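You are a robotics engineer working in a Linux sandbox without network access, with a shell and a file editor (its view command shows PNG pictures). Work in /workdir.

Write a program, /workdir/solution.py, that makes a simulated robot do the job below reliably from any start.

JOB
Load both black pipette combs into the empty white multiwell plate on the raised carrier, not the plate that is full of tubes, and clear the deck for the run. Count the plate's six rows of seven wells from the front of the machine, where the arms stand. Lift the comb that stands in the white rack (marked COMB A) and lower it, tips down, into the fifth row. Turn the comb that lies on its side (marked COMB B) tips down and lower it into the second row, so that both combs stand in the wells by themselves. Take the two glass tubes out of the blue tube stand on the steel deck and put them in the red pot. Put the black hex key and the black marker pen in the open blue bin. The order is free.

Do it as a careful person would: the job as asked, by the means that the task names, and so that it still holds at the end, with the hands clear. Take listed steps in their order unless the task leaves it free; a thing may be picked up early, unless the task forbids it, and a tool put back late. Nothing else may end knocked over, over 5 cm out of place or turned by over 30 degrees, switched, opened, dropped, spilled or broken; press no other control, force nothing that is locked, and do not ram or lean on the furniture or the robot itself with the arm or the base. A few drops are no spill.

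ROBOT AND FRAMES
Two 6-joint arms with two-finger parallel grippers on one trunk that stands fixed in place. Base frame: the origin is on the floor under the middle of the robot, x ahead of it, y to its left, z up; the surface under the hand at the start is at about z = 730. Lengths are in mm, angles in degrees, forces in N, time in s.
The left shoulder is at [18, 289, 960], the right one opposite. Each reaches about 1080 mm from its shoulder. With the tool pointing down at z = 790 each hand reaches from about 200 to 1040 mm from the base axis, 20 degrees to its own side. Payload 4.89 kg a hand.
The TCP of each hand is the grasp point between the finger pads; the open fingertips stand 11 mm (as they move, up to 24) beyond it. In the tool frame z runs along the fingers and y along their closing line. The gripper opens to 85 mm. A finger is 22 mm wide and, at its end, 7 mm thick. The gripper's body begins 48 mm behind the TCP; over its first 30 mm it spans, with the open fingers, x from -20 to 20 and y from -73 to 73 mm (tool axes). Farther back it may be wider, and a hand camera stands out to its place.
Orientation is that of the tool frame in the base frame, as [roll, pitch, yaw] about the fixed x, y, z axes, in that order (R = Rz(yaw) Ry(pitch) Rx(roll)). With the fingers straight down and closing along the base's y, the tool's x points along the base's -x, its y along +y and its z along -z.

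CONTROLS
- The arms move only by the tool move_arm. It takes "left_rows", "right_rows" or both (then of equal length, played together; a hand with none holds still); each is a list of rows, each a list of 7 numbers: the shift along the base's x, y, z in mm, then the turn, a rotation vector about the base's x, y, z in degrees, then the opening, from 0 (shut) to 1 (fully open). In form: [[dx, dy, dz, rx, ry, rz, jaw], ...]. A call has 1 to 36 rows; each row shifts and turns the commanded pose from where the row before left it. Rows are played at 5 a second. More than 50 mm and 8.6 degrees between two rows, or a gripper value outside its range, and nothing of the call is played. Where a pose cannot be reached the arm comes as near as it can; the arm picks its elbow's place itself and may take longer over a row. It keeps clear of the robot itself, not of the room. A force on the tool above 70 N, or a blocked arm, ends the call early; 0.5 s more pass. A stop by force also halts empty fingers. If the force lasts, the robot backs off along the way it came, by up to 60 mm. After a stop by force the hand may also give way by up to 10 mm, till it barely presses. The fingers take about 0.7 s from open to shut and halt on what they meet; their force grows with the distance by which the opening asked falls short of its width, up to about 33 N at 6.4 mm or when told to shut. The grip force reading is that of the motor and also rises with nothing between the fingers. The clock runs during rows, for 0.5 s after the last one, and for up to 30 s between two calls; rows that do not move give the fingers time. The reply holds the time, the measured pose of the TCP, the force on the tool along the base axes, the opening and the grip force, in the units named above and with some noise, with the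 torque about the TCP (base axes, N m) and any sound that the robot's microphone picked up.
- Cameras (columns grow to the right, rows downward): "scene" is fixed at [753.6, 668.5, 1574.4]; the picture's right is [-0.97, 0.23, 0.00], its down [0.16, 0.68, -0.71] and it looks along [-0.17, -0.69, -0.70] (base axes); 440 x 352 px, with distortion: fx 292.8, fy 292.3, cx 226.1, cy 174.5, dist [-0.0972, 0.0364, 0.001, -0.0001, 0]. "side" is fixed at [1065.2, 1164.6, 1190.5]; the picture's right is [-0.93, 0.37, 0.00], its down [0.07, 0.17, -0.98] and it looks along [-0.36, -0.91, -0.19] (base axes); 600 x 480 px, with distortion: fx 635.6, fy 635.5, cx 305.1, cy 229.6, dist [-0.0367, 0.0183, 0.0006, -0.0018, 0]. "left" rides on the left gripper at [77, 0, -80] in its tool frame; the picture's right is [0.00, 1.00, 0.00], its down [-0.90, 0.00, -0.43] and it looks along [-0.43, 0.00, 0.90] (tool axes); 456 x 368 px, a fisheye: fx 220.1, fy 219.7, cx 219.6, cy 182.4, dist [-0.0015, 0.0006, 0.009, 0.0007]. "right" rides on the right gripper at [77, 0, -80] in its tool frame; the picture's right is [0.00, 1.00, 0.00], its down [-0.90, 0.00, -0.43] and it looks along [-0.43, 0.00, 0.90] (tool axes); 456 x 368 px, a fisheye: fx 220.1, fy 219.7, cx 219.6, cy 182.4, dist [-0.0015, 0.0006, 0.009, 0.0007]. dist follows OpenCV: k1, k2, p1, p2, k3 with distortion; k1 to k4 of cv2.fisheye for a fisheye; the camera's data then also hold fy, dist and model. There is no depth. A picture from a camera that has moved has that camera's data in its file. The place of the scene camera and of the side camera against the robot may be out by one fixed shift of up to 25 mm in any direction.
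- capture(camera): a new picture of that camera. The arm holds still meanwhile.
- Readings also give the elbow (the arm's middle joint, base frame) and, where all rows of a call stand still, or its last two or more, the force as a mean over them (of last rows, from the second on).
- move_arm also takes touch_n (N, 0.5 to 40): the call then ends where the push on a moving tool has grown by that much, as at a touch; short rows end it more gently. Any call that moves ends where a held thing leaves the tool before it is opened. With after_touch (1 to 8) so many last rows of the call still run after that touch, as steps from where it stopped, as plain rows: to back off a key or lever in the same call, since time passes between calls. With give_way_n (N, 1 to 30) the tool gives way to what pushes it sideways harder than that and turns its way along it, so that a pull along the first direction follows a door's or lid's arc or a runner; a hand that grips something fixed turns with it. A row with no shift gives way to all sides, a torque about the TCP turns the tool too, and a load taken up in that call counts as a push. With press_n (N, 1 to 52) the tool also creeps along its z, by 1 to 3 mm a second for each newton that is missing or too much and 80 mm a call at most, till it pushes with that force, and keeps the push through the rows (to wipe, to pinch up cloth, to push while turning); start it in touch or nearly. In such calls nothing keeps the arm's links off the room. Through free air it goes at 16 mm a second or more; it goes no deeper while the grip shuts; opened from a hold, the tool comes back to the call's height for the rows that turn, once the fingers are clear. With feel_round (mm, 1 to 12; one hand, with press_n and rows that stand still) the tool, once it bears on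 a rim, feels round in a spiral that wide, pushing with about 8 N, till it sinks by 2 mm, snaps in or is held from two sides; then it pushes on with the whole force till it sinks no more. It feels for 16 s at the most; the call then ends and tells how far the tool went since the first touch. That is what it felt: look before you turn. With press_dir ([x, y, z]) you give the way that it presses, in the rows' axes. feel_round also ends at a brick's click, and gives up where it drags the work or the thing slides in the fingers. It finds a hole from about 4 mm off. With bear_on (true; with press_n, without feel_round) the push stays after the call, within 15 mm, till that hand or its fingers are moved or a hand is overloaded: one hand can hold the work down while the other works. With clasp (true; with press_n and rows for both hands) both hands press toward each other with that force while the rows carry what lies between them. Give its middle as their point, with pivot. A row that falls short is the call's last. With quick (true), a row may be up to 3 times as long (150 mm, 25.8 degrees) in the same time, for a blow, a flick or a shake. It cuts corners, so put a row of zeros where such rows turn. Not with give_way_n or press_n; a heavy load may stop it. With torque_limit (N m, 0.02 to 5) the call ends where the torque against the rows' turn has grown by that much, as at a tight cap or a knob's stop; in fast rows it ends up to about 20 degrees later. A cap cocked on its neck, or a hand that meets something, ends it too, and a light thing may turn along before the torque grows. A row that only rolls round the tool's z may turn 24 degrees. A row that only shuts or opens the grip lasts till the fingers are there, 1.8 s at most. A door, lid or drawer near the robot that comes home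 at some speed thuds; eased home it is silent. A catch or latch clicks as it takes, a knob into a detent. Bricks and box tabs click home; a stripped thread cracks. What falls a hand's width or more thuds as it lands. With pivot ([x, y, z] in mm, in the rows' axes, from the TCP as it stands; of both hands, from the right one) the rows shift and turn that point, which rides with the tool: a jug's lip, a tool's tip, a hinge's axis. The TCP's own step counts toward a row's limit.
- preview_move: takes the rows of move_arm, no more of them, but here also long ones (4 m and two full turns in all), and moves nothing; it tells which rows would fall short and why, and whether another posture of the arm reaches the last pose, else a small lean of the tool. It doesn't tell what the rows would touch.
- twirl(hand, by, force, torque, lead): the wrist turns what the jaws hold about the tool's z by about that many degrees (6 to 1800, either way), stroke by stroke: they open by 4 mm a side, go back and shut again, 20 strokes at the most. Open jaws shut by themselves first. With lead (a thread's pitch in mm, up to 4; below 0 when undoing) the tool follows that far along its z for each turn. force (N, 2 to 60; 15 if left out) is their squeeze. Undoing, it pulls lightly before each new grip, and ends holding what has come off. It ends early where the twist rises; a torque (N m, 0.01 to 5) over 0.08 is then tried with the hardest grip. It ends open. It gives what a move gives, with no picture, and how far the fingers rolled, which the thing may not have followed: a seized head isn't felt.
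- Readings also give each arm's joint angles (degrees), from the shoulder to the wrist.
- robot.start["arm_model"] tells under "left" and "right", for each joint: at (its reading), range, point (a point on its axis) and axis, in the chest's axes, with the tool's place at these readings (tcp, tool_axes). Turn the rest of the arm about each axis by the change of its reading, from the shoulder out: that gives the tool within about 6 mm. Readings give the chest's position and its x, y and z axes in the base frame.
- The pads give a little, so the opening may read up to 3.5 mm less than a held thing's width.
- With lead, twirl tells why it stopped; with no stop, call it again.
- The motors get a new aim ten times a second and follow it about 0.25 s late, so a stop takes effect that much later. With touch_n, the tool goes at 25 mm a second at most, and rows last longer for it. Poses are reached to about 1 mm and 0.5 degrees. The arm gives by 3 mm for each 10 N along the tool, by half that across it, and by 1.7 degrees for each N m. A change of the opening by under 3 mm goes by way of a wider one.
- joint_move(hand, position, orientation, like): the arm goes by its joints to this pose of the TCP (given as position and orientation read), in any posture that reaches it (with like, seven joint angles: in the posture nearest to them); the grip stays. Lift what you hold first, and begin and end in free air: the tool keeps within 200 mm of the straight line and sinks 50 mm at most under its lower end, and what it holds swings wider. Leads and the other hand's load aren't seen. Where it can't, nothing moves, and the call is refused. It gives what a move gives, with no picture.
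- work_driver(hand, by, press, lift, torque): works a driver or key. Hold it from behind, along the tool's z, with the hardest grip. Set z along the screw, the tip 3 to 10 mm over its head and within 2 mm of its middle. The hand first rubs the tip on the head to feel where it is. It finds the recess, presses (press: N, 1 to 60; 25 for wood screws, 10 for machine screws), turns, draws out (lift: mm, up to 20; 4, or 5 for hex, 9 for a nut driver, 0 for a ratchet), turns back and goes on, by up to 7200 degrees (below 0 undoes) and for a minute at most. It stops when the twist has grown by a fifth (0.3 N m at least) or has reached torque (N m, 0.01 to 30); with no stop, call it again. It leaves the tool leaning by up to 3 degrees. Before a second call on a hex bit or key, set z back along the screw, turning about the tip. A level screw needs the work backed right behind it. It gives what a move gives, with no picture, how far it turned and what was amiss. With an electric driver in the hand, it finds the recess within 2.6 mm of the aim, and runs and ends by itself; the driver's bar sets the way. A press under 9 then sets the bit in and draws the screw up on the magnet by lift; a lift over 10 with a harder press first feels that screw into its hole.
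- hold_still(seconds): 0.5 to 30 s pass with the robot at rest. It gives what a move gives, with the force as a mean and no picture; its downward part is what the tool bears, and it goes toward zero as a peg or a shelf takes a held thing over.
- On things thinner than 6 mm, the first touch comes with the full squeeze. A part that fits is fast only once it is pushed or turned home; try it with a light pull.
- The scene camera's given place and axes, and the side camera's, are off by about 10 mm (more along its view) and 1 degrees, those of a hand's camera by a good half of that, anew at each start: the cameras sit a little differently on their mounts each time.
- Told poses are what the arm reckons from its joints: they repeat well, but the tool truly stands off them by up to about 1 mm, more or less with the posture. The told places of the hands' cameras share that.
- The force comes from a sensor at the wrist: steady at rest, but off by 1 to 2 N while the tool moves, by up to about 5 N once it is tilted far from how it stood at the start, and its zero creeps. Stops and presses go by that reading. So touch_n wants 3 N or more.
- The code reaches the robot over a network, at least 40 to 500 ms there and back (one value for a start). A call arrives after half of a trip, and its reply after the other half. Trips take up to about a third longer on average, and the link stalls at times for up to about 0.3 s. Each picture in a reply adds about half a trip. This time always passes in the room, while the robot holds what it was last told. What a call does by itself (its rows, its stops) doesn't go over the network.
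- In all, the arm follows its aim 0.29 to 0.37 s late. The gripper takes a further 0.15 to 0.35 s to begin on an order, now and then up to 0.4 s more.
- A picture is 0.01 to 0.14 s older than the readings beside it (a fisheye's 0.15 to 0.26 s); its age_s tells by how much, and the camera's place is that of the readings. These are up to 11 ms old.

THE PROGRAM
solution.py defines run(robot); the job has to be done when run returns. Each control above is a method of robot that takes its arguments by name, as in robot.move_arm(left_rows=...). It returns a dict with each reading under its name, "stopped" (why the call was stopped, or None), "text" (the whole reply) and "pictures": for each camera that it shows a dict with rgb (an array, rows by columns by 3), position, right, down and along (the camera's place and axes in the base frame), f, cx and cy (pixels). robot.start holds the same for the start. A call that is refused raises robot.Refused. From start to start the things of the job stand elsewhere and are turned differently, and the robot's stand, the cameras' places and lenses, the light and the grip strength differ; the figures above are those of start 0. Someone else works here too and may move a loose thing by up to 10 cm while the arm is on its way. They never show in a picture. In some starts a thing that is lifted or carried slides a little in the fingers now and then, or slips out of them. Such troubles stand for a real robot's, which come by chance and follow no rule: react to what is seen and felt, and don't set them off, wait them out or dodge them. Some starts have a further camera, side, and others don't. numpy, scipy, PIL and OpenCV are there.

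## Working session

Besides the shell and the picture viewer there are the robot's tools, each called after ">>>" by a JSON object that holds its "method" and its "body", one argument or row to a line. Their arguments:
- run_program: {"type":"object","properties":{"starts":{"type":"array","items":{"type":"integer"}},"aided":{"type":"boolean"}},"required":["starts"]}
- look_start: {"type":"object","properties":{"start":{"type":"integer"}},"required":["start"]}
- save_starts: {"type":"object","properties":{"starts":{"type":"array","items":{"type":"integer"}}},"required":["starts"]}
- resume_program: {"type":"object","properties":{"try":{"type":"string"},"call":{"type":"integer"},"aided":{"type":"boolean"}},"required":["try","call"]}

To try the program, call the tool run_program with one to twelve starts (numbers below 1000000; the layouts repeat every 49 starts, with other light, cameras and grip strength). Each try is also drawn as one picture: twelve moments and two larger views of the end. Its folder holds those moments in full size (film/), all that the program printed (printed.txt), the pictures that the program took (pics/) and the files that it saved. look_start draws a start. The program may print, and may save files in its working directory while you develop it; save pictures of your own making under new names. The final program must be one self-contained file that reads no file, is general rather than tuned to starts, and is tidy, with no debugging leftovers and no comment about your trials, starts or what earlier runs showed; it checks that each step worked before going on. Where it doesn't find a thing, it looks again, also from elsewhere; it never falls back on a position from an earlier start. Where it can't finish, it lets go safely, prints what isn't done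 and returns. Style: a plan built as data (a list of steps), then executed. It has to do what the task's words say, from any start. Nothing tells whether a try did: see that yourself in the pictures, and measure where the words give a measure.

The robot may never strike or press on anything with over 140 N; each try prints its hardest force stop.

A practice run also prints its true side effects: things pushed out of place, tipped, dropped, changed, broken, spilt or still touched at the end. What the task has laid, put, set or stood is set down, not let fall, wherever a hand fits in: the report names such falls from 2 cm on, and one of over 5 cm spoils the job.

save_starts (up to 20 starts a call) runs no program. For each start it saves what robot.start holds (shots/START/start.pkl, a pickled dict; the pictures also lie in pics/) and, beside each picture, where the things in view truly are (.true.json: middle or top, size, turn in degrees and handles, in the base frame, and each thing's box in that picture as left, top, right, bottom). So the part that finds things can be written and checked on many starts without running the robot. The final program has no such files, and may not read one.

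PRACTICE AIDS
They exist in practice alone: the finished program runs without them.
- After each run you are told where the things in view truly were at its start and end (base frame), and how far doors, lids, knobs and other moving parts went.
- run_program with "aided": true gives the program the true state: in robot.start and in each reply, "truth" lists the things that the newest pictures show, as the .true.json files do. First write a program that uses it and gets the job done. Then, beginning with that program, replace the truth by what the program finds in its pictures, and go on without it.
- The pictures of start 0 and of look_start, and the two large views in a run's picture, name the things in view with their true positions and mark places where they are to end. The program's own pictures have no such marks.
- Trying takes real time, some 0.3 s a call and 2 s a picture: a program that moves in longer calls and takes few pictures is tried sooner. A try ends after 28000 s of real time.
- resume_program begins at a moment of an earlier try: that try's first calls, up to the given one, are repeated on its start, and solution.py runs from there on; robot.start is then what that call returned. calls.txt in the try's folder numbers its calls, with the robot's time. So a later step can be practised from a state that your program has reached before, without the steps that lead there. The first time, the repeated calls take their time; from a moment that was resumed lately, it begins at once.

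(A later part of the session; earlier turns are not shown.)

```bash
cd /workdir && ls . src dev && cat mk.sh && wc -l src/* && cat src/p0_head.py src/p1_arm.py
```

```text
.:
__pycache__
dev
mk.sh
pics
runs
shots
solution.py
src
start0
tmp

dev:
a1.py
a2.py
a3.py
a4.py
a5.py
a6.py
a7.py
a8.py
a9.py
b1.py
base.py
c1.py
c10.py
c11.py
c2.py
c3.py
c4.py
c5.py
c6.py
c7.py
c8.py
c9.py
collect.py
d1.py
d2.py
d3.py
e1.py
e2.py
e3.py
e4.py
e5.py
fp.py
fp2.py
kin.py
lib.py
m2.py
m3.py
meas.py
mock.py
resume.py
skip.py
spy.py
sub.py
t1.py
t2.py
t3.py
t4.py
tab.py
tr.sh
truth.py
up.py
vis.py

src:
p0_head.py
p1_arm.py
p2_view.py
p3_shape.py
p4_things.py
p5_cell.py
p6_job.py
#!/bin/bash
cd /workdir; cat src/p[0-9]_*.py "$@" > solution.py; python3 -m py_compile solution.py && wc -l solution.py
  136 src/p0_head.py
  302 src/p1_arm.py
  218 src/p2_view.py
  183 src/p3_shape.py
  176 src/p4_things.py
  244 src/p5_cell.py
  579 src/p6_job.py
 1838 total
"""Load two pipette combs into the empty multiwell plate and clear the deck.

Lengths are in mm, angles in degrees, poses are 4x4 matrices in the base frame.
Everything is found with the two hand cameras, which first calibrate themselves
on the wells of the plate and on the holes of the comb rack.
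"""
import itertools

import cv2
import numpy as np
from scipy.optimize import least_squares
from scipy.spatial.transform import Rotation

DECK = 730.0
X, Y, Z = np.eye(3)


class Failed(Exception):
    """A step did not work out; it may be tried again."""


class Lost(Failed):
    """A thing has been searched for everywhere in vain."""


# ---------------------------------------------------------------- geometry

def shift(*xyz):
    pose = np.eye(4)
    pose[:3, 3] = np.hstack(xyz)
    return pose


def turn(axis, degrees=1.0):
    pose = np.eye(4)
    pose[:3, :3] = cv2.Rodrigues(np.radians(degrees) * np.asarray(axis, float))[0]
    return pose


def placed(x, y, z, yaw):
    return shift(x, y, z) @ turn(Z, yaw)


def inverse(pose):
    return np.linalg.inv(pose)


def apply(pose, points):
    return np.asarray(points, float) @ pose[:3, :3].T + pose[:3, 3]


def unit(vectors):
    return vectors / np.maximum(np.linalg.norm(vectors, axis=-1, keepdims=True), 1e-9)


def bearing(vector):
    return float(np.degrees(np.arctan2(vector[1], vector[0])))


def angle_between(a, b):
    return float(np.degrees(np.arccos(np.clip(unit(a) @ unit(b), -1, 1))))


def tilt(pose):
    return angle_between(pose[:3, 2], Z)


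def lifted(pose, height):
    return shift(0, 0, height) @ pose


def backed(pose, distance):
    return pose @ shift(0, 0, -distance)


def turned(pose, point, axis, degrees):
    """A pose after a turn about an axis through a point."""
    return shift(point) @ turn(axis, degrees) @ shift(-np.asarray(point)) @ pose


def change(a, b):
    """The shift and the rotation vector, in base axes, that lead from pose a to pose b."""
    rotation = Rotation.from_matrix(b[:3, :3] @ a[:3, :3].T)
    return np.r_[b[:3, 3] - a[:3, 3], rotation.as_rotvec(degrees=True)]


def apart(a, b):
    """Distance and angle between two poses."""
    step = change(a, b)
    return np.linalg.norm(step[:3]), np.linalg.norm(step[3:])


def blend(a, b, part):
    step = change(a, b) * part
    pose = turn(step[3:]) @ a
    pose[:3, 3] = a[:3, 3] + step[:3]
    return pose


def pointing(heading=0.0, lean=0.0, spin=0.0):
    """Tool orientation: fingers down, leaning toward a heading, spun about themselves."""
    return turn(Z, heading) @ turn(Y, -lean) @ turn(Z, spin) @ turn(Y, 180)


def box_points(low, high, spacing):
    """Points on the faces of a box."""
    axes = [np.linspace(a, b, int(np.ceil(abs(b - a) / spacing)) + 1) for a, b in zip(low, high)]
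    points = np.stack(np.meshgrid(*axes), -1).reshape(-1, 3)
    return points[(np.isclose(points, low) | np.isclose(points, high)).any(1)]


class Obstacle:
    """A box with rounded upright corners; with a wall thickness it is an open vessel."""

    def __init__(self, pose, low, high, corner=0.0, wall=None):
        low, high = np.array(low, float), np.array(high, float)
        self.into = inverse(pose @ shift((low + high) / 2))
        self.half, self.corner, self.wall = (high - low) / 2, corner, wall

    def distance(self, points):
        out = np.abs(apply(self.into, points)) - self.half
        flat = self._join(out[:, 0] + self.corner, out[:, 1] + self.corner) - self.corner
        if self.wall:
            flat = np.abs(flat + self.wall / 2) - self.wall / 2
        return self._join(flat, out[:, 2])

    @staticmethod
    def _join(a, b):
        return np.hypot(np.maximum(a, 0), np.maximum(b, 0)) + np.minimum(np.maximum(a, b), 0)

    def hides(self, eye, points):
        """Which points lie behind or inside the box."""
        start, half = apply(self.into, eye), self.half - 0.2 * self.corner * (X + Y)
        run = apply(self.into, points) - start + 1e-9
        near, far = (-half - start) / run, (half - start) / run
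        return np.minimum(near, far).max(1).clip(0) < np.maximum(near, far).min(1).clip(max=1)

# ---------------------------------------------------------------- the arms

OPEN = 85.0
LENS = np.array([77.0, 0.0, -80.0])
HAND_BALLS = np.array([[0, 0, -88, 38], [0, 0, -125, 46], [-46, 0, -99, 32],
                       [60, 0, -112, 15], [88, 0, -98, 27]], float)


def fingertip(gap):
    """How far the fingertips stand beyond the TCP at an opening."""
    return 24.0 - 13.0 * (gap / OPEN) ** 2.3


def hand_boxes(gap):
    """Pads, finger links and knuckles as (low, high) boxes in the tool frame."""
    tip, half = fingertip(gap), gap / 2
    boxes = [((-20, -61 - 0.28 * half, -95), (20, 61 + 0.28 * half, -58)),
             ((-20, -50 - 0.54 * half, -58), (20, 50 + 0.54 * half, tip - 59))]
    for side in (-1, 1):
        boxes.append(((-11, side * half, tip - 38), (11, side * (half + 8), tip)))
        boxes.append(((-18, side * (half - 2), tip - 59), (18, side * (half + 32), tip - 38)))
    return boxes


def viewpoint(target, distance, orientation, down=14.0, aside=0.0):
    """The tool pose that shows a point at these angles from the tool's axis, clear of the fingers."""
    sight = unit(np.array([-np.tan(np.radians(down)), np.tan(np.radians(aside)), 1]))
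    return shift(target) @ orientation @ shift(-LENS - distance * sight)


class Chain:
    """Kinematics of one arm."""

    def __init__(self, start, side):
        model = start["arm_model"][side]
        self.used = [i for i, axis in enumerate(model["axis"]) if np.any(axis)]
        chest = shift(start["chest position"])
        self.points = apply(chest, np.array(model["point"])[self.used])
        self.axes = unit(np.array(model["axis"])[self.used])
        self.rest = np.array(model["at"])[self.used]
        self.low, self.high = np.array(model["range"])[self.used].T + np.array([[6.0], [-6.0]])
        self.low[4], self.high[4] = 25.0, 155.0          # clear of the wrist's singular postures
        self.tool = chest @ shift(model["tcp"])
        self.tool[:3, :3] = Rotation.from_matrix(np.array(model["tool_axes"]).T).as_matrix()
        self.base = self.points[0]

    def forward(self, joints):
        """Tool pose, and a point and the axis of each joint."""
        pose, points, axes = np.eye(4), [], []
        for point, axis, angle in zip(self.points, self.axes, joints - self.rest):
            points.append(pose[:3, :3] @ point + pose[:3, 3])
            axes.append(pose[:3, :3] @ axis)
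            step = turn(axis, angle)
            step[:3, 3] = point - step[:3, :3] @ point
            pose = pose @ step
        return pose @ self.tool, np.array(points), np.array(axes)

    def solve(self, goal, near=None):
        """Joint angles for a pose with the elbow up, or None; with near, those next to it."""
        joints = np.array(self.rest if near is None else near, float)
        for _ in range(40):
            pose, points, axes = self.forward(joints)
            error = change(pose, goal) * np.r_[1, 1, 1, 3.5, 3.5, 3.5]
            if np.linalg.norm(error) < 0.2:
                if near is None:
                    joints[5] = (joints[5] + 180) % 360 - 180
                return joints if self.low[5] < joints[5] < self.high[5] else None
            jacobian = np.r_[np.radians(np.cross(axes, pose[:3, 3] - points).T), 3.5 * axes.T]
            step = np.linalg.solve(jacobian.T @ jacobian + 0.005 * np.eye(6), jacobian.T @ error)
            joints += step * min(1.0, 25 / np.abs(step[:5]).max())
            joints[:5] = np.clip(joints[:5], self.low[:5], self.high[:5])
        return None

    def links(self, joints):
        """The tool pose, and balls (x, y, z, radius) that amply cover the arm up to the gripper."""
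        pose, (_, shoulder, elbow, wrist1, wrist2, flange), _ = self.forward(joints)
        across, along = unit(wrist2 - wrist1), pose[:3, 2]
        wrist3 = flange - 100 * along
        rods = [(shoulder, elbow + 130 * across, 62, 6), (elbow, wrist1, 50, 9),
                (wrist1 - 25 * across, wrist2, 50, 5),
                (wrist2 + 0.25 * (wrist2 - wrist3), wrist3, 50, 4),
                (wrist3 - 25 * along, flange - 20 * along, 48, 4)]
        return pose, np.vstack([np.c_[np.linspace(a, b, n), np.full(n, r + 8)] for a, b, r, n in rods])


class Held:
    """A thing in the fingers: its pose in the tool frame, and its poses as it left its place."""

    def __init__(self, name, pose, width, way):
        self.name, self.pose, self.width, self.way = name, pose, width, way
        self.free_at = 0.0                  # the tool's height at which it is free of where it is being put

    @property
    def points(self):
        return apply(self.pose, THINGS[self.name].points)


class Arm:
    """One arm with its gripper and camera. Free moves are checked against the known obstacles."""

    def __init__(self, cell, side):
        self.cell, self.side = cell, side
        self.chain = Chain(cell.reading, side)
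        self.mount = np.zeros(6)            # where the camera sits, against its given place
        self.opening = OPEN                 # the opening last asked for
        self.held = None
        self._hands = {}

    def read(self, name):
        return np.array(self.cell.reading[f"{self.side}_{name}"], float)

    @property
    def pose(self):
        pose = shift(self.read("position"))
        pose[:3, :3] = Rotation.from_euler("xyz", self.read("orientation"), degrees=True).as_matrix()
        return pose

    @property
    def joints(self):
        return self.read("joint angles")[self.chain.used]

    @property
    def gap(self):
        return float(self.read("finger_gap"))

    def heading(self, point):
        return bearing(np.asarray(point) - self.chain.base)

    # -- planning

    def hand(self, gap):
        gap = round(gap)
        if gap not in self._hands:
            points = np.vstack([box_points(low, high, 11) for low, high in hand_boxes(gap)])
            self._hands[gap] = np.r_[np.c_[points, np.zeros(len(points))], HAND_BALLS]
        return self._hands[gap]

    def clearance(self, joints, gap=None, load=None, ignore=()):
        """Least distance of arm, hand and load from the obstacles and from the other arm."""
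        pose, links = self.chain.links(joints)
        hand = self.hand(self.gap if gap is None else gap)
        load = self.held.points if load is None and self.held else load
        if load is not None:
            hand = np.r_[hand, np.c_[load, np.zeros(len(load))]]
        balls = np.r_[links, np.c_[apply(pose, hand[:, :3]), hand[:, 3]]]
        nearest = [(obstacle.distance(balls[:, :3]) - balls[:, 3]).min()
                   for name, group in self.cell.obstacles.items() if name not in ignore
                   for obstacle in group]
        other = self.cell.other(self)
        there, theirs = other.chain.links(other.joints)
        theirs = np.r_[theirs, [np.r_[apply(there, [10, 0, -60]), 100]]]
        ours = np.r_[links, [np.r_[apply(pose, [10, 0, -60]), 100]]]
        between = np.linalg.norm(ours[:, None, :3] - theirs[:, :3], axis=2) - ours[:, 3:] - theirs[:, 3]
        return min(nearest + [between.min() - 20])

    def trace(self, poses, near=None):
        """Joint angles along straight lines through the poses, or None if one is out of reach."""
        path = [self.chain.solve(poses[0], near)]
        for a, b in zip(poses, poses[1:]):
            distance, angle = apart(a, b)
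            count = int(max(distance / 25, angle / 8)) + 1
            for k in range(1, count + 1):
                if path[-1] is None:
                    return None
                path.append(self.chain.solve(blend(a, b, k / count), path[-1]))
        return None if path[-1] is None else path

    def room(self, poses, **options):
        """The least clearance along straight lines through the poses; -inf if out of reach."""
        path = self.trace(poses)
        return -np.inf if path is None else min(self.clearance(q, **options) for q in path)

    def _route(self, goal):
        """Postures to pass through, each leg straight in the joints and clear of all obstacles."""
        start = self.joints
        ends = [self.clearance(start), self.clearance(goal)]

        def free(a, b, margin):
            count = int(np.abs((b - a) * [1, 1, 0.7, 0.4, 0.4, 0.2]).max() / 1.5) + 2
            for part in np.linspace(0, 1, count):
                joints = a + (b - a) * part
                need = min([margin] + [end - 2 + 1.5 * np.abs(joints - q).max()
                                       for end, q in zip(ends, (start, goal))])
                if self.clearance(joints) < need:
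                    return False
            return True

        def raised(joints, height, pull):
            pose = self.chain.forward(joints)[0]
            inward = unit((self.chain.base - pose[:3, 3]) * [1, 1, 0])
            for more in (0, 50, 100, 170, 250):
                above = self.chain.solve(shift((pull + more) * inward + height * Z) @ pose, joints)
                if above is not None:
                    return above
            return joints

        detours = ((70, 0), (30, 70), (150, 0), (120, 120), (250, 30), (250, 160), (350, 60))
        outs, ins = ([joints] + [raised(joints, *detour) for detour in detours] for joints in (start, goal))
        for margin in (20, 8, 2):
            firsts = [k for k, stop in enumerate(outs) if free(start, stop, margin)]
            lasts = [k for k, stop in enumerate(ins) if free(stop, goal, margin)]
            for first, last in sorted(itertools.product(firsts, lasts), key=sum):
                if free(outs[first], ins[last], margin):
                    return [outs[first]] * (first > 0) + [ins[last]] * (last > 0) + [goal]
        raise Failed(f"no free way for the {self.side} arm")

    # -- moving

    def _play(self, poses, settle=0, **options):
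        """Play poses as rows. True if a touch that was asked for ended the move."""
        steps = [change(a, b) for a, b in zip([self.pose] + poses, poses)] + [np.zeros(6)] * settle
        rows = [[float(value) for value in step] + [self.opening / OPEN] for step in steps]
        for first in range(0, len(rows), 36):
            self.cell.reading = self.cell.robot.move_arm(
                **{f"{self.side}_rows": rows[first:first + 36]}, **options)
            stopped = self.cell.reading["stopped"]
            if self.held and ("left the tool" in (stopped or "") or not self.grips(self.held.width)):
                held, self.held = self.held, None
                self.cell.lose(held.name, self.pose @ held.pose)
                raise Failed(f"the {held.name} slipped out of the fingers")
            if stopped and "as much as was asked" in stopped:
                return True
            if stopped:
                raise Failed(stopped)
        return False

    @staticmethod
    def _eased(curve, speed):
        """Poses along curve(0..1), at most speed mm a row, with a soft start and end."""
        marks = [curve(part) for part in np.linspace(0, 1, 9)]
        distance, angle = np.max([apart(a, b) for a, b in zip(marks, marks[1:])], axis=0) * 8
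        count = int(max(distance / speed, angle / min(7.5, speed / 4))) + 3
        pace = np.minimum(np.minimum(np.arange(count), np.arange(count)[::-1]) + 0.5, 2.0)
        return [curve(part) for part in np.cumsum(pace) / pace.sum()]

    def follow(self, curve, speed, settle=0, **options):
        touched = self._play(self._eased(curve, speed), settle, **options)
        if not touched and apart(self.pose, curve(1.0))[0] > 8:
            raise Failed(f"the {self.side} arm fell short")
        return touched

    def line(self, goal, speed=25.0, settle=0):
        start = self.pose
        self.follow(lambda part: blend(start, goal, part), speed, settle)

    def trim(self, goal):
        """Take out what is left between the tool and a pose close by."""
        for _ in range(2):
            distance, angle = apart(self.pose, goal)
            if distance < 1.1 and angle < 0.4:
                break
            self._play([blend(self.pose, goal, 0.5), goal], settle=2)

    def feel(self, goal, force=4.0, speed=4.0):
        """Go straight toward a pose until something is touched; True if it was."""
        start = self.pose
        distance, angle = apart(start, goal)
        count = int(max(distance / speed, angle / 2)) + 1
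        return self._play([blend(start, goal, k / count) for k in range(1, count + 1)], touch_n=force)

    def travel(self, goal, settle=2):
        joints = self.chain.solve(goal)
        if joints is None:
            raise Failed(f"out of reach of the {self.side} arm")
        speed = 28.0 if self.held else 42.0
        route = self._route(joints)
        for count, stop in enumerate(route, 1):
            start, last = self.joints, count == len(route)
            end = goal if last else self.chain.forward(stop)[0]
            self.follow(lambda part: end if part > 0.9999 else
                        self.chain.forward(start + (stop - start) * part)[0],
                        speed, settle * last)

    def stay(self):
        self._play([], settle=3)

    def grip(self, opening):
        self.opening = float(np.clip(opening, 0, OPEN))
        self.stay()

    def grips(self, width):
        """Whether the fingers are halted by a thing of about this width."""
        return max(width - 4.5, self.opening + 1.2) < self.gap < width + 4.0

    def press(self, depth):
        """Bear down on what is being touched, through the give of the arm."""
        self._play([lifted(self.pose, -depth / 2), lifted(self.pose, -depth)], settle=2)

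    def look(self):
        picture = self.cell.robot.capture(camera=self.side)["pictures"][self.side]
        return View(picture, self.mount, self.pose, self.gap)

    def look_from(self, poses):
        """A picture from the first of these poses that can be reached, or None."""
        for pose in poses:
            joints = self.chain.solve(pose)
            if joints is not None and self.clearance(joints) > 25:
                self.travel(pose)
                return self.look()
        return None
```

```bash
cd /workdir && cat src/p2_view.py src/p3_shape.py
```

```text
# ---------------------------------------------------------------- pictures

GREY, RED, BLUE, YELLOW, DETAIL = range(5)
FULL_CONTRAST = np.array([0.25, 0.25, 0.2, 0.06])


def pick(image, pixels):
    """Values of an image between its pixels."""
    count = int(np.prod(pixels.shape[:-1]))
    sheet = np.zeros((count // 256 + 1, 256, 2), np.float32)
    sheet.reshape(-1, 2)[:count] = pixels.reshape(-1, 2)
    values = cv2.remap(image, sheet, None, cv2.INTER_LINEAR, borderMode=cv2.BORDER_REPLICATE)
    return values.reshape((-1,) + image.shape[2:])[:count].reshape(pixels.shape[:-1] + image.shape[2:])


class View:
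    """A picture of a fisheye hand camera, with its geometry and colour channels."""

    def __init__(self, picture, mount, tool, gap):
        self.rgb = np.asarray(picture["rgb"], np.float32)
        self.focal = np.array([picture["f"], picture["fy"]])
        self.centre = np.array([picture["cx"], picture["cy"]])
        self.bend = np.r_[np.asarray(picture["dist"])[::-1], 1.0]
        self.given = shift(apply(tool, LENS))
        axes = np.array([picture["right"], picture["down"], picture["along"]]).T
        self.given[:3, :3] = Rotation.from_matrix(axes).as_matrix()
        self.grey, self.tool, self.gap, self._kept = self.rgb.mean(2), tool, gap, {}
        self.covers = []
        self.remount(mount)

    def remount(self, mount):
        self.camera = self.given @ shift(mount[:3]) @ turn(mount[3:])
        self.eye = self.camera[:3, 3]
        self._kept.pop("field", None)
        return self

    def project(self, points):
        local = (np.asarray(points, float) - self.eye) @ self.camera[:3, :3]
        angle = np.arctan2(np.linalg.norm(local[..., :2], axis=-1), local[..., 2])
        angle = np.minimum(angle, 1.6)
        radius = angle * np.polyval(self.bend, angle ** 2)
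        return unit(local[..., :2]) * radius[..., None] * self.focal + self.centre

    def rays(self, pixels):
        flat = (np.asarray(pixels, float) - self.centre) / self.focal
        radius = angle = np.linalg.norm(flat, axis=-1, keepdims=True)
        for _ in range(10):
            angle = angle - 0.8 * (angle * np.polyval(self.bend, angle ** 2) - radius)
        return np.concatenate([unit(flat) * np.sin(angle), np.cos(angle)], -1) @ self.camera[:3, :3].T

    def on_level(self, pixels, height):
        rays = self.rays(pixels)
        return self.eye + rays * (height - self.eye[2]) / np.minimum(rays[..., 2:], -1e-3)

    def layers(self, blur):
        """Grey, redness, blueness and yellowness of the picture, smoothed."""
        if blur not in self._kept:
            plain = self.rgb[(self.grey > 70) & (self.grey < 225)]
            cast = np.median(plain / plain.mean(1)[:, None], 0)
            unclipped = np.clip((255 - self.rgb.max(2)) / 10, 0, 1)
            red, green, blue = np.moveaxis(self.rgb / cast, 2, 0)
            stack = np.dstack([self.grey, (red - np.maximum(green, blue)).clip(0), (blue - red).clip(0),
                               (np.minimum(red, green) - blue).clip(0) * unclipped])
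            self._kept[blur] = cv2.GaussianBlur(stack.astype(np.float32), (0, 0), blur)
        return self._kept[blur]

    @property
    def field(self):
        """Where the picture shows neither the gripper nor the rim of the lens."""
        if "field" not in self._kept:
            field = np.zeros(self.grey.shape, np.uint8)
            cv2.circle(field, tuple(int(v) for v in self.centre), int(1.04 * self.focal[0]), 1, -1)
            field[[0, 1, -2, -1], :] = field[:, [0, 1, -2, -1]] = 0
            for low, high in hand_boxes(self.gap):
                outline = self.project(apply(self.tool, box_points(low, high, 12)))
                cv2.fillConvexPoly(field, cv2.convexHull(outline.astype(np.int32)), 0)
            self._kept["field"] = cv2.erode(field, np.ones((5, 5), np.uint8))
        return self._kept["field"]

    def shows(self, points):
        """Which points lie in the open field and behind none of the covers."""
        shown = pick(self.field, self.project(points)) > 0
        for cover in self.covers:
            shown &= ~cover.hides(self.eye, points)
        return shown

    def shade(self):
        """The brightness of small dark things as a part of that of their ground."""
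        if "shade" not in self._kept:
            disc = cv2.getStructuringElement(cv2.MORPH_ELLIPSE, (27, 27))
            ground = cv2.morphologyEx(cv2.GaussianBlur(self.grey, (0, 0), 1), cv2.MORPH_CLOSE, disc)
            self._kept["shade"] = self.grey / np.maximum(ground, 1), ground
        return self._kept["shade"]

    def relief(self):
        """The fine detail of the picture, which the bare deck lacks, as a part of the brightness."""
        if "relief" not in self._kept:
            fine, coarse = (cv2.GaussianBlur(np.log(self.grey + 25), (0, 0), blur) for blur in (0.9, 2.1))
            self._kept["relief"] = fine - coarse
        return self._kept["relief"]

    def marks(self, layer):
        """Pixels of a strong colour or of fine detail; for the grey layer, those of small dark things."""
        if layer == DETAIL:
            power = np.sqrt(cv2.GaussianBlur(self.relief() ** 2, (0, 0), 2))
            mask = power > max(0.015, 3 * np.percentile(power[self.field > 0], 25))
        elif layer == GREY:
            mask = cv2.GaussianBlur(self.shade()[0], (0, 0), 0.8) < 0.72
        else:
            smooth = self.layers(1.5)
            mask = smooth[..., layer] > 1.2 * FULL_CONTRAST[layer] * (smooth[..., GREY] + 25)
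        return np.argwhere(mask & (self.field > 0))[:, ::-1]

    def dark_spots(self, cut):
        """Middles of the small dark spots that lie on a light ground."""
        if cut not in self._kept:
            self._kept[cut] = self._spots(cut)
        return self._kept[cut]

    def _spots(self, cut):
        shade, ground = self.shade()
        count, labels, stats, _ = cv2.connectedComponentsWithStats(
            ((shade < cut) & (ground > 90)).astype(np.uint8))
        spots = []
        for label in range(1, count):
            x, y, width, height, area = stats[label]
            if area < 14 or max(width, height) > 27 or min(x, y) < 3 \
                    or x + width > shade.shape[1] - 3 or y + height > shade.shape[0] - 3:
                continue
            patch = np.s_[y - 1:y + height + 1, x - 1:x + width + 1]
            weight = cv2.dilate((labels[patch] == label).astype(np.uint8), np.ones((3, 3))) \
                * np.clip((cut + 0.12 - shade[patch]) / 0.24, 0, 1)
            spots.append([(weight * index).sum() / weight.sum() for index in np.mgrid[patch][::-1]])
        return np.array(spots).reshape(-1, 2)


# ---------------------------------------------------------------- grids of holes

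class Grid:
    """Level rows of dark holes. In its frame x counts the rows away from the robot."""

    def __init__(self, rows, row_pitch, heights, cut):
        self.counts, self.pitch = np.array([rows, 7]), np.array([row_pitch, 28.32])
        self.heights, self.cut = heights, cut
        index = np.array(list(np.ndindex(rows, 7))) - (self.counts - 1) / 2
        self.holes = np.c_[index * self.pitch, np.zeros(len(index))]

    def find(self, view):
        """The pose of the grid if a picture shows it from end to end, else None."""
        rays = view.rays(view.dark_spots(self.cut))
        rays = rays[rays[:, 2] < -0.5]
        spots = (rays[:, 0] + 1j * rays[:, 1]) / -rays[:, 2]
        best = (0.55 * len(self.holes), 0.0, None)
        for origin in spots:
            for neighbour in spots[np.argsort(np.abs(spots - origin))[1:5]]:
                scale = (neighbour - origin) / (1j * self.pitch[1])
                if self.heights[0] < view.eye[2] - 1 / abs(scale) < self.heights[1] and scale.real > 0:
                    best = max(best, self._grow(view, spots, origin, scale), key=lambda b: b[:2])
        return best[2]

    def _grow(self, view, spots, origin, scale):
        """Spread a lattice from one spot: how many spots it takes in, how well, and its pose."""
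        for reach in (1, 2, 6):
            local = (spots - origin) / scale
            index = np.round(np.c_[local.real, local.imag] / self.pitch)
            ideal = (index * self.pitch) @ [1, 1j]
            good = (np.abs(local - ideal) < 4.5) & (np.abs(index) <= np.minimum(reach, self.counts - 1)).all(1)
            if good.sum() < 2:
                return 0, 0.0, None
            (scale, origin), *_ = np.linalg.lstsq(np.c_[ideal, ideal * 0 + 1][good], spots[good], rcond=None)
        index = index[good]
        corners = -np.array(list(np.ndindex(*self.counts)))
        inside = ((index >= corners[:, None]) & (index < corners[:, None] + self.counts)).all(2).sum(1)
        middle = ((corners[inside.argmax()] + (self.counts - 1) / 2) * self.pitch) @ [1, 1j]
        middle = (origin + scale * middle) / abs(scale)
        pose = placed(view.eye[0] + middle.real, view.eye[1] + middle.imag,
                      view.eye[2] - 1 / abs(scale), np.degrees(np.angle(scale)))
        certain = (inside > inside.max() - min(self.counts) / 3).sum() == 1
        return inside.max(), -np.abs(local - ideal)[good].mean(), pose if certain else None

    def match(self, view, pose, gate):
        """The holes that have a dark spot within gate pixels, and those spots."""
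        spots = np.r_[view.dark_spots(self.cut), [[-99.0, -99.0]]]
        distance = np.linalg.norm(view.project(apply(pose, self.holes))[:, None] - spots, axis=2)
        good = distance.min(1) < gate
        return self.holes[good], spots[distance.argmin(1)[good]]

    def calibrate(self, views):
        """The grid's pose and the camera's mount from pictures with differently turned hands."""
        found = [(view, self.find(view.remount(np.zeros(6)))) for view in views]
        found = [(view, pose) for view, pose in found if pose is not None]
        if len(found) < 3:
            raise Failed("too few clear pictures of the holes")
        guess = np.median([np.r_[pose[:3, 3], bearing(pose[:3, 0])] for _, pose in found], axis=0)
        seen = [(view, *self.match(view, pose, 4.0)) for view, pose in found
                if np.linalg.norm(pose[:3, 3] - guess[:3]) < 45]
        unknown = np.r_[guess, np.zeros(6)]

        def errors(values):
            misses = [view.remount(values[4:]).project(apply(placed(*values[:4]), holes)) - spots
                      for view, holes, spots in seen]
            return np.r_[np.concatenate(misses).ravel(), 0.3 * values[4:] / [6, 6, 15, 0.6, 0.6, 0.6]]

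        for gate in (4.0, 2.0, 1.2, None):
            fit = least_squares(errors, unknown, loss="soft_l1", f_scale=0.4)
            unknown = fit.x
            if gate:
                seen = [(view, *self.match(view.remount(unknown[4:]), placed(*unknown[:4]), gate))
                        for view in views]
        if sum(len(holes) > 0.45 * len(self.holes) for _, holes, _ in seen) < 4 or fit.fun.std() > 0.5:
            raise Failed("the pictures of the holes do not agree")
        return placed(*unknown[:4]), unknown[4:]


WELLS = Grid(6, 30.25, (DECK + 150, DECK + 350), 0.5)
RACK_HOLES = Grid(1, 30.0, (DECK + 5, DECK + 90), 0.6)



# ---------------------------------------------------------------- shapes and their edges

# How the outline of a part shows: (layer, sign of inside against outside or 0, weight)
BLACK, WHITE, PLAIN = [(GREY, -1, 1.0)], [(GREY, 1, 1.0)], [(GREY, 0, 1.0)]
GLASS, CREAM = [(GREY, 0, 0.5)], [(GREY, 0, 1.0), (YELLOW, 1, 1.0)]


class Solid:
    """A convex part between two rings of corners."""

    def __init__(self, lower, upper, look, opaque=True, crease=0.5):
        self.corners, self.look, self.opaque, self.crease = np.r_[lower, upper], look, opaque, crease
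        count, middle = len(lower), self.corners.mean(0)
        this, following = np.arange(count), np.roll(np.arange(count), -1)
        faces = [[a, b, b + count] for a, b in zip(this, following)]
        faces = self.corners[faces + [[0, 1, 2], [count, count + 1, count + 2]]]
        normals = unit(np.cross(faces[:, 1] - faces[:, 0], faces[:, 2] - faces[:, 0]))
        self.normals = normals * np.sign(((faces[:, 0] - middle) * normals).sum(1))[:, None]
        self.offsets = (faces[:, 0] * self.normals).sum(1)
        self.ends = self.corners[np.r_[np.c_[this, following], np.c_[this, following] + count,
                                       np.c_[following, following + count]]]
        self.sides = np.c_[np.tile(this, 3), np.r_[this * 0 + count, this * 0 + count + 1, following]]
        self.sharp = self.normals[self.sides].prod(1).sum(1) < 0.75

    def edges(self, eye, spacing):
        """Points on the edges that face an eye, their outward directions and how they show."""
        facing = (self.normals @ eye > self.offsets)[self.sides].sum(1)
        chosen = np.flatnonzero((facing == 1) | ((facing == 2) & self.sharp & (self.crease > 0)))
        runs = self.ends[chosen, 1] - self.ends[chosen, 0]
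        outward = unit(np.cross(runs, self.ends[chosen, 0] - eye))
        outward *= np.sign((outward * self.normals[self.sides[chosen]].sum(1)).sum(1))[:, None]
        sights = self.ends[chosen].mean(1) - eye
        lengths = np.linalg.norm(np.cross(runs, unit(sights)), axis=1) / np.linalg.norm(sights, axis=1)
        passed = np.r_[0, np.cumsum(lengths)]
        marks = np.arange(spacing / 2, passed[-1], spacing)
        edge = np.searchsorted(passed, marks) - 1
        points = self.ends[chosen[edge], 0] + runs[edge] * ((marks - passed[edge]) / lengths[edge])[:, None]
        rows, outline = np.c_[points, outward[edge]], facing[chosen[edge]] == 1
        groups = [(outline, look) for look in self.look] + [(~outline, (GREY, 0, self.crease))]
        return np.vstack([np.c_[rows[mask], np.tile(look, (mask.sum(), 1))] for mask, look in groups])

    def hides(self, eye, points):
        """Which points lie behind or inside this part."""
        start = self.normals @ eye - self.offsets + 0.05
        slope = (points - eye) @ self.normals.T
        cut = -start / np.where(np.abs(slope) < 1e-9, 1e-9, slope)
        enter, leave = np.where(slope < 0, cut, 0).max(1), np.where(slope >= 0, cut, 1).min(1)
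        return enter < leave


def prism(ring, low, high, look, pose=np.eye(4), taper=1.0, **options):
    ring, middle = np.array(ring, float), np.mean(ring, 0)
    lower = np.c_[ring, np.full(len(ring), low)]
    upper = np.c_[middle + (ring - middle) * taper, np.full(len(ring), high)]
    return Solid(apply(pose, lower), apply(pose, upper), look, **options)


def block(low, high, look, **options):
    ring = [(low[0], low[1]), (high[0], low[1]), (high[0], high[1]), (low[0], high[1])]
    return prism(ring, low[2], high[2], look, **options)


def rod(x, y, radius, low, high, look, **options):
    angles = np.radians(np.arange(0, 360, 15))
    return prism(np.c_[np.cos(angles), np.sin(angles)] * radius + [x, y], low, high, look, **options)


def moved(pose, moves, about):
    """A pose after each of some small moves (shift and rotation vector) in the frame given."""
    steps = np.tile(np.eye(4), (len(moves), 1, 1))
    steps[:, :3, :3] = Rotation.from_rotvec(moves[:, 3:], degrees=True).as_matrix()
    steps[:, :3, 3] = moves[:, :3]
    return about @ steps @ inverse(about) @ pose


class Shape:
    """Convex parts that can be fitted to the edges in pictures.

    The grain is the size of its features. A slim shape would also fit any line or corner,
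    so it has to show all of its four sides.
    """

    def __init__(self, parts, grain, slim=False):
        self.parts, self.grain, self.slim = parts, grain, slim
        self.corners = np.vstack([part.corners for part in parts])

    def edges(self, view, pose, spacing=4.0):
        """Rows of point, outward direction, layer, sign and weight in view, and the weight out of it."""
        eye = apply(inverse(pose), view.eye)
        rows = np.vstack([part.edges(eye, spacing / view.focal[0]) for part in self.parts])
        for part in self.parts:
            if part.opaque:
                rows = rows[~part.hides(eye, rows[:, :3] + 0.1 * rows[:, 3:6])]
        shown = view.shows(apply(pose, rows[:, :3]))
        return rows[shown], rows[~shown, 8].sum()

    def coarseness(self, view, pose):
        """The grain in pixels."""
        return self.grain * view.focal[0] / np.linalg.norm(apply(pose, self.corners.mean(0)) - view.eye)

    @staticmethod
    def _drawn(view, pose, rows):
        pixels = view.project(apply(pose, rows[:, :3]))
        return pixels, unit(view.project(apply(pose, rows[:, :3] + 0.3 * rows[:, 3:6])) - pixels)

    @staticmethod
    def _steps(view, rows, pixels, outward, scale):
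        """The step across each edge, signed as expected, and the step that counts as a full one."""
        image = view.layers(0.6 * scale)
        inner, outer = pick(image, pixels - scale * outward), pick(image, pixels + scale * outward)
        layer = rows[:, 6].astype(int)
        step = (inner - outer)[..., np.arange(len(rows)), layer]
        full = FULL_CONTRAST[layer] * ((inner + outer)[..., GREY] / 2 + 25)
        return np.where(rows[:, 7] == 0, np.abs(step), step * rows[:, 7]), full

    def agreement(self, views, trials, coarse):
        """How well the pictures show the shape's edges at poses close to the first one."""
        total, weight = np.zeros(len(trials)), 1.0
        for view in views:
            scale = np.clip(np.round(2 * coarse * self.coarseness(view, trials[0])) / 2, 1.5, 8)
            rows, unseen = self.edges(view, trials[0], 2.5 * scale)
            pixels = view.project(rows[:, :3] @ trials[:, :3, :3].transpose(0, 2, 1) + trials[:, None, :3, 3])
            step, full = self._steps(view, rows, pixels, self._drawn(view, trials[0], rows)[1], scale)
            total += (np.tanh(step / full) * (pick(view.field, pixels) > 0)) @ rows[:, 8]
            weight += rows[:, 8].sum() + 0.25 * unseen
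        return total / weight

    def score(self, views, pose):
        """The part of the shape's edges that meets sharp edges in the pictures."""
        met, shown, hidden = np.zeros(4), np.full(4, 0.25), 0.0
        for view in views:
            rows, unseen = self.edges(view, pose, 3.0 if self.slim else 4.0)
            misses, weights = self._misses(view, pose, rows, 2.5)
            side = np.round(np.arctan2(rows[:, 4], rows[:, 3]) * 2 / np.pi).astype(int) % 4
            met += np.bincount(side, weights * np.exp(-0.5 * (misses / 1.2) ** 2), 4)
            shown += np.bincount(side, rows[:, 8], 4)
            hidden += unseen
        whole = met.sum() / (shown.sum() + 0.25 * hidden)
        return np.sqrt(whole * (met / shown).min()) if self.slim else whole

    def search(self, views, pose, spread, about):
        """The best pose within about the spread (mm and degrees, in the frame given) of a guess."""
        random, best, width = np.random.default_rng(1), np.zeros(6), np.array(spread, float)
        for coarse in (1.0, 1.0, 0.8, 0.6, 0.5, 0.4, 0.3):
            moves = np.r_[[best], best + width * random.standard_normal((300, 6))]
            value = self.agreement(views, moved(pose, moves, about), coarse)
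            value -= 0.002 * ((moves / np.maximum(spread, 1e-6)) ** 2).sum(1)
            leaders = moves[np.argsort(-value)[:10]]
            best, width = leaders[0], 0.35 * width + 0.65 * np.sqrt(((leaders - leaders[0]) ** 2).mean(0))
        return self.refine(views, pose, spread, about, best)

    def refine(self, views, pose, spread, about, move=np.zeros(6)):
        """Pull the shape's edges onto the nearest edges of the pictures."""
        stiffness = 4 / np.maximum(spread, 1e-3) ** 2
        for reach in (3.5, 3.0, 2.5, 2.0, 2.0, 1.5):
            now, *nudged = moved(pose, move + np.r_[[np.zeros(6)], 0.05 * np.eye(6)], about)
            found = []
            for view in views:
                rows = self.edges(view, now)[0]
                pixels, outward = self._drawn(view, now, rows)
                slopes = [((view.project(apply(trial, rows[:, :3])) - pixels) * outward).sum(1) / 0.05
                          for trial in nudged]
                found.append((np.transpose(slopes), *self._misses(view, now, rows, reach)))
            slopes, misses, weights = map(np.concatenate, zip(*found))
            step = np.zeros(6)
            for _ in range(5):
                trusted = slopes.T * weights / (1 + ((misses - slopes @ step) / (0.4 * reach)) ** 2) ** 2
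                step = np.linalg.solve(trusted @ slopes + np.diag(stiffness), trusted @ misses - stiffness * move)
            move = move + step
        return moved(pose, move[None], about)[0]

    def _misses(self, view, pose, rows, reach):
        """How far outward of each edge point the picture has an edge, and how much that counts."""
        pixels, outward = self._drawn(view, pose, rows)
        offsets = np.arange(-reach - 0.5, reach + 0.6, 0.5)
        step, full = self._steps(view, rows, pixels + offsets[:, None, None] * outward, outward, 1.0)
        offsets, before, middle, after = offsets[1:-1], step[:-2], step[1:-1], step[2:]
        strength = np.tanh(middle / full[1:-1]).clip(0) * (middle >= before) * (middle > after)
        best = (strength * np.exp(-0.5 * (offsets[:, None] / reach) ** 2)).argmax(0), np.arange(len(rows))
        between = 0.25 * (after - before)[best] / np.maximum((2 * middle - before - after)[best], 1e-6)
        return offsets[best[0]] + between.clip(-0.25, 0.25), rows[:, 8] * strength[best] ** 1.5
```

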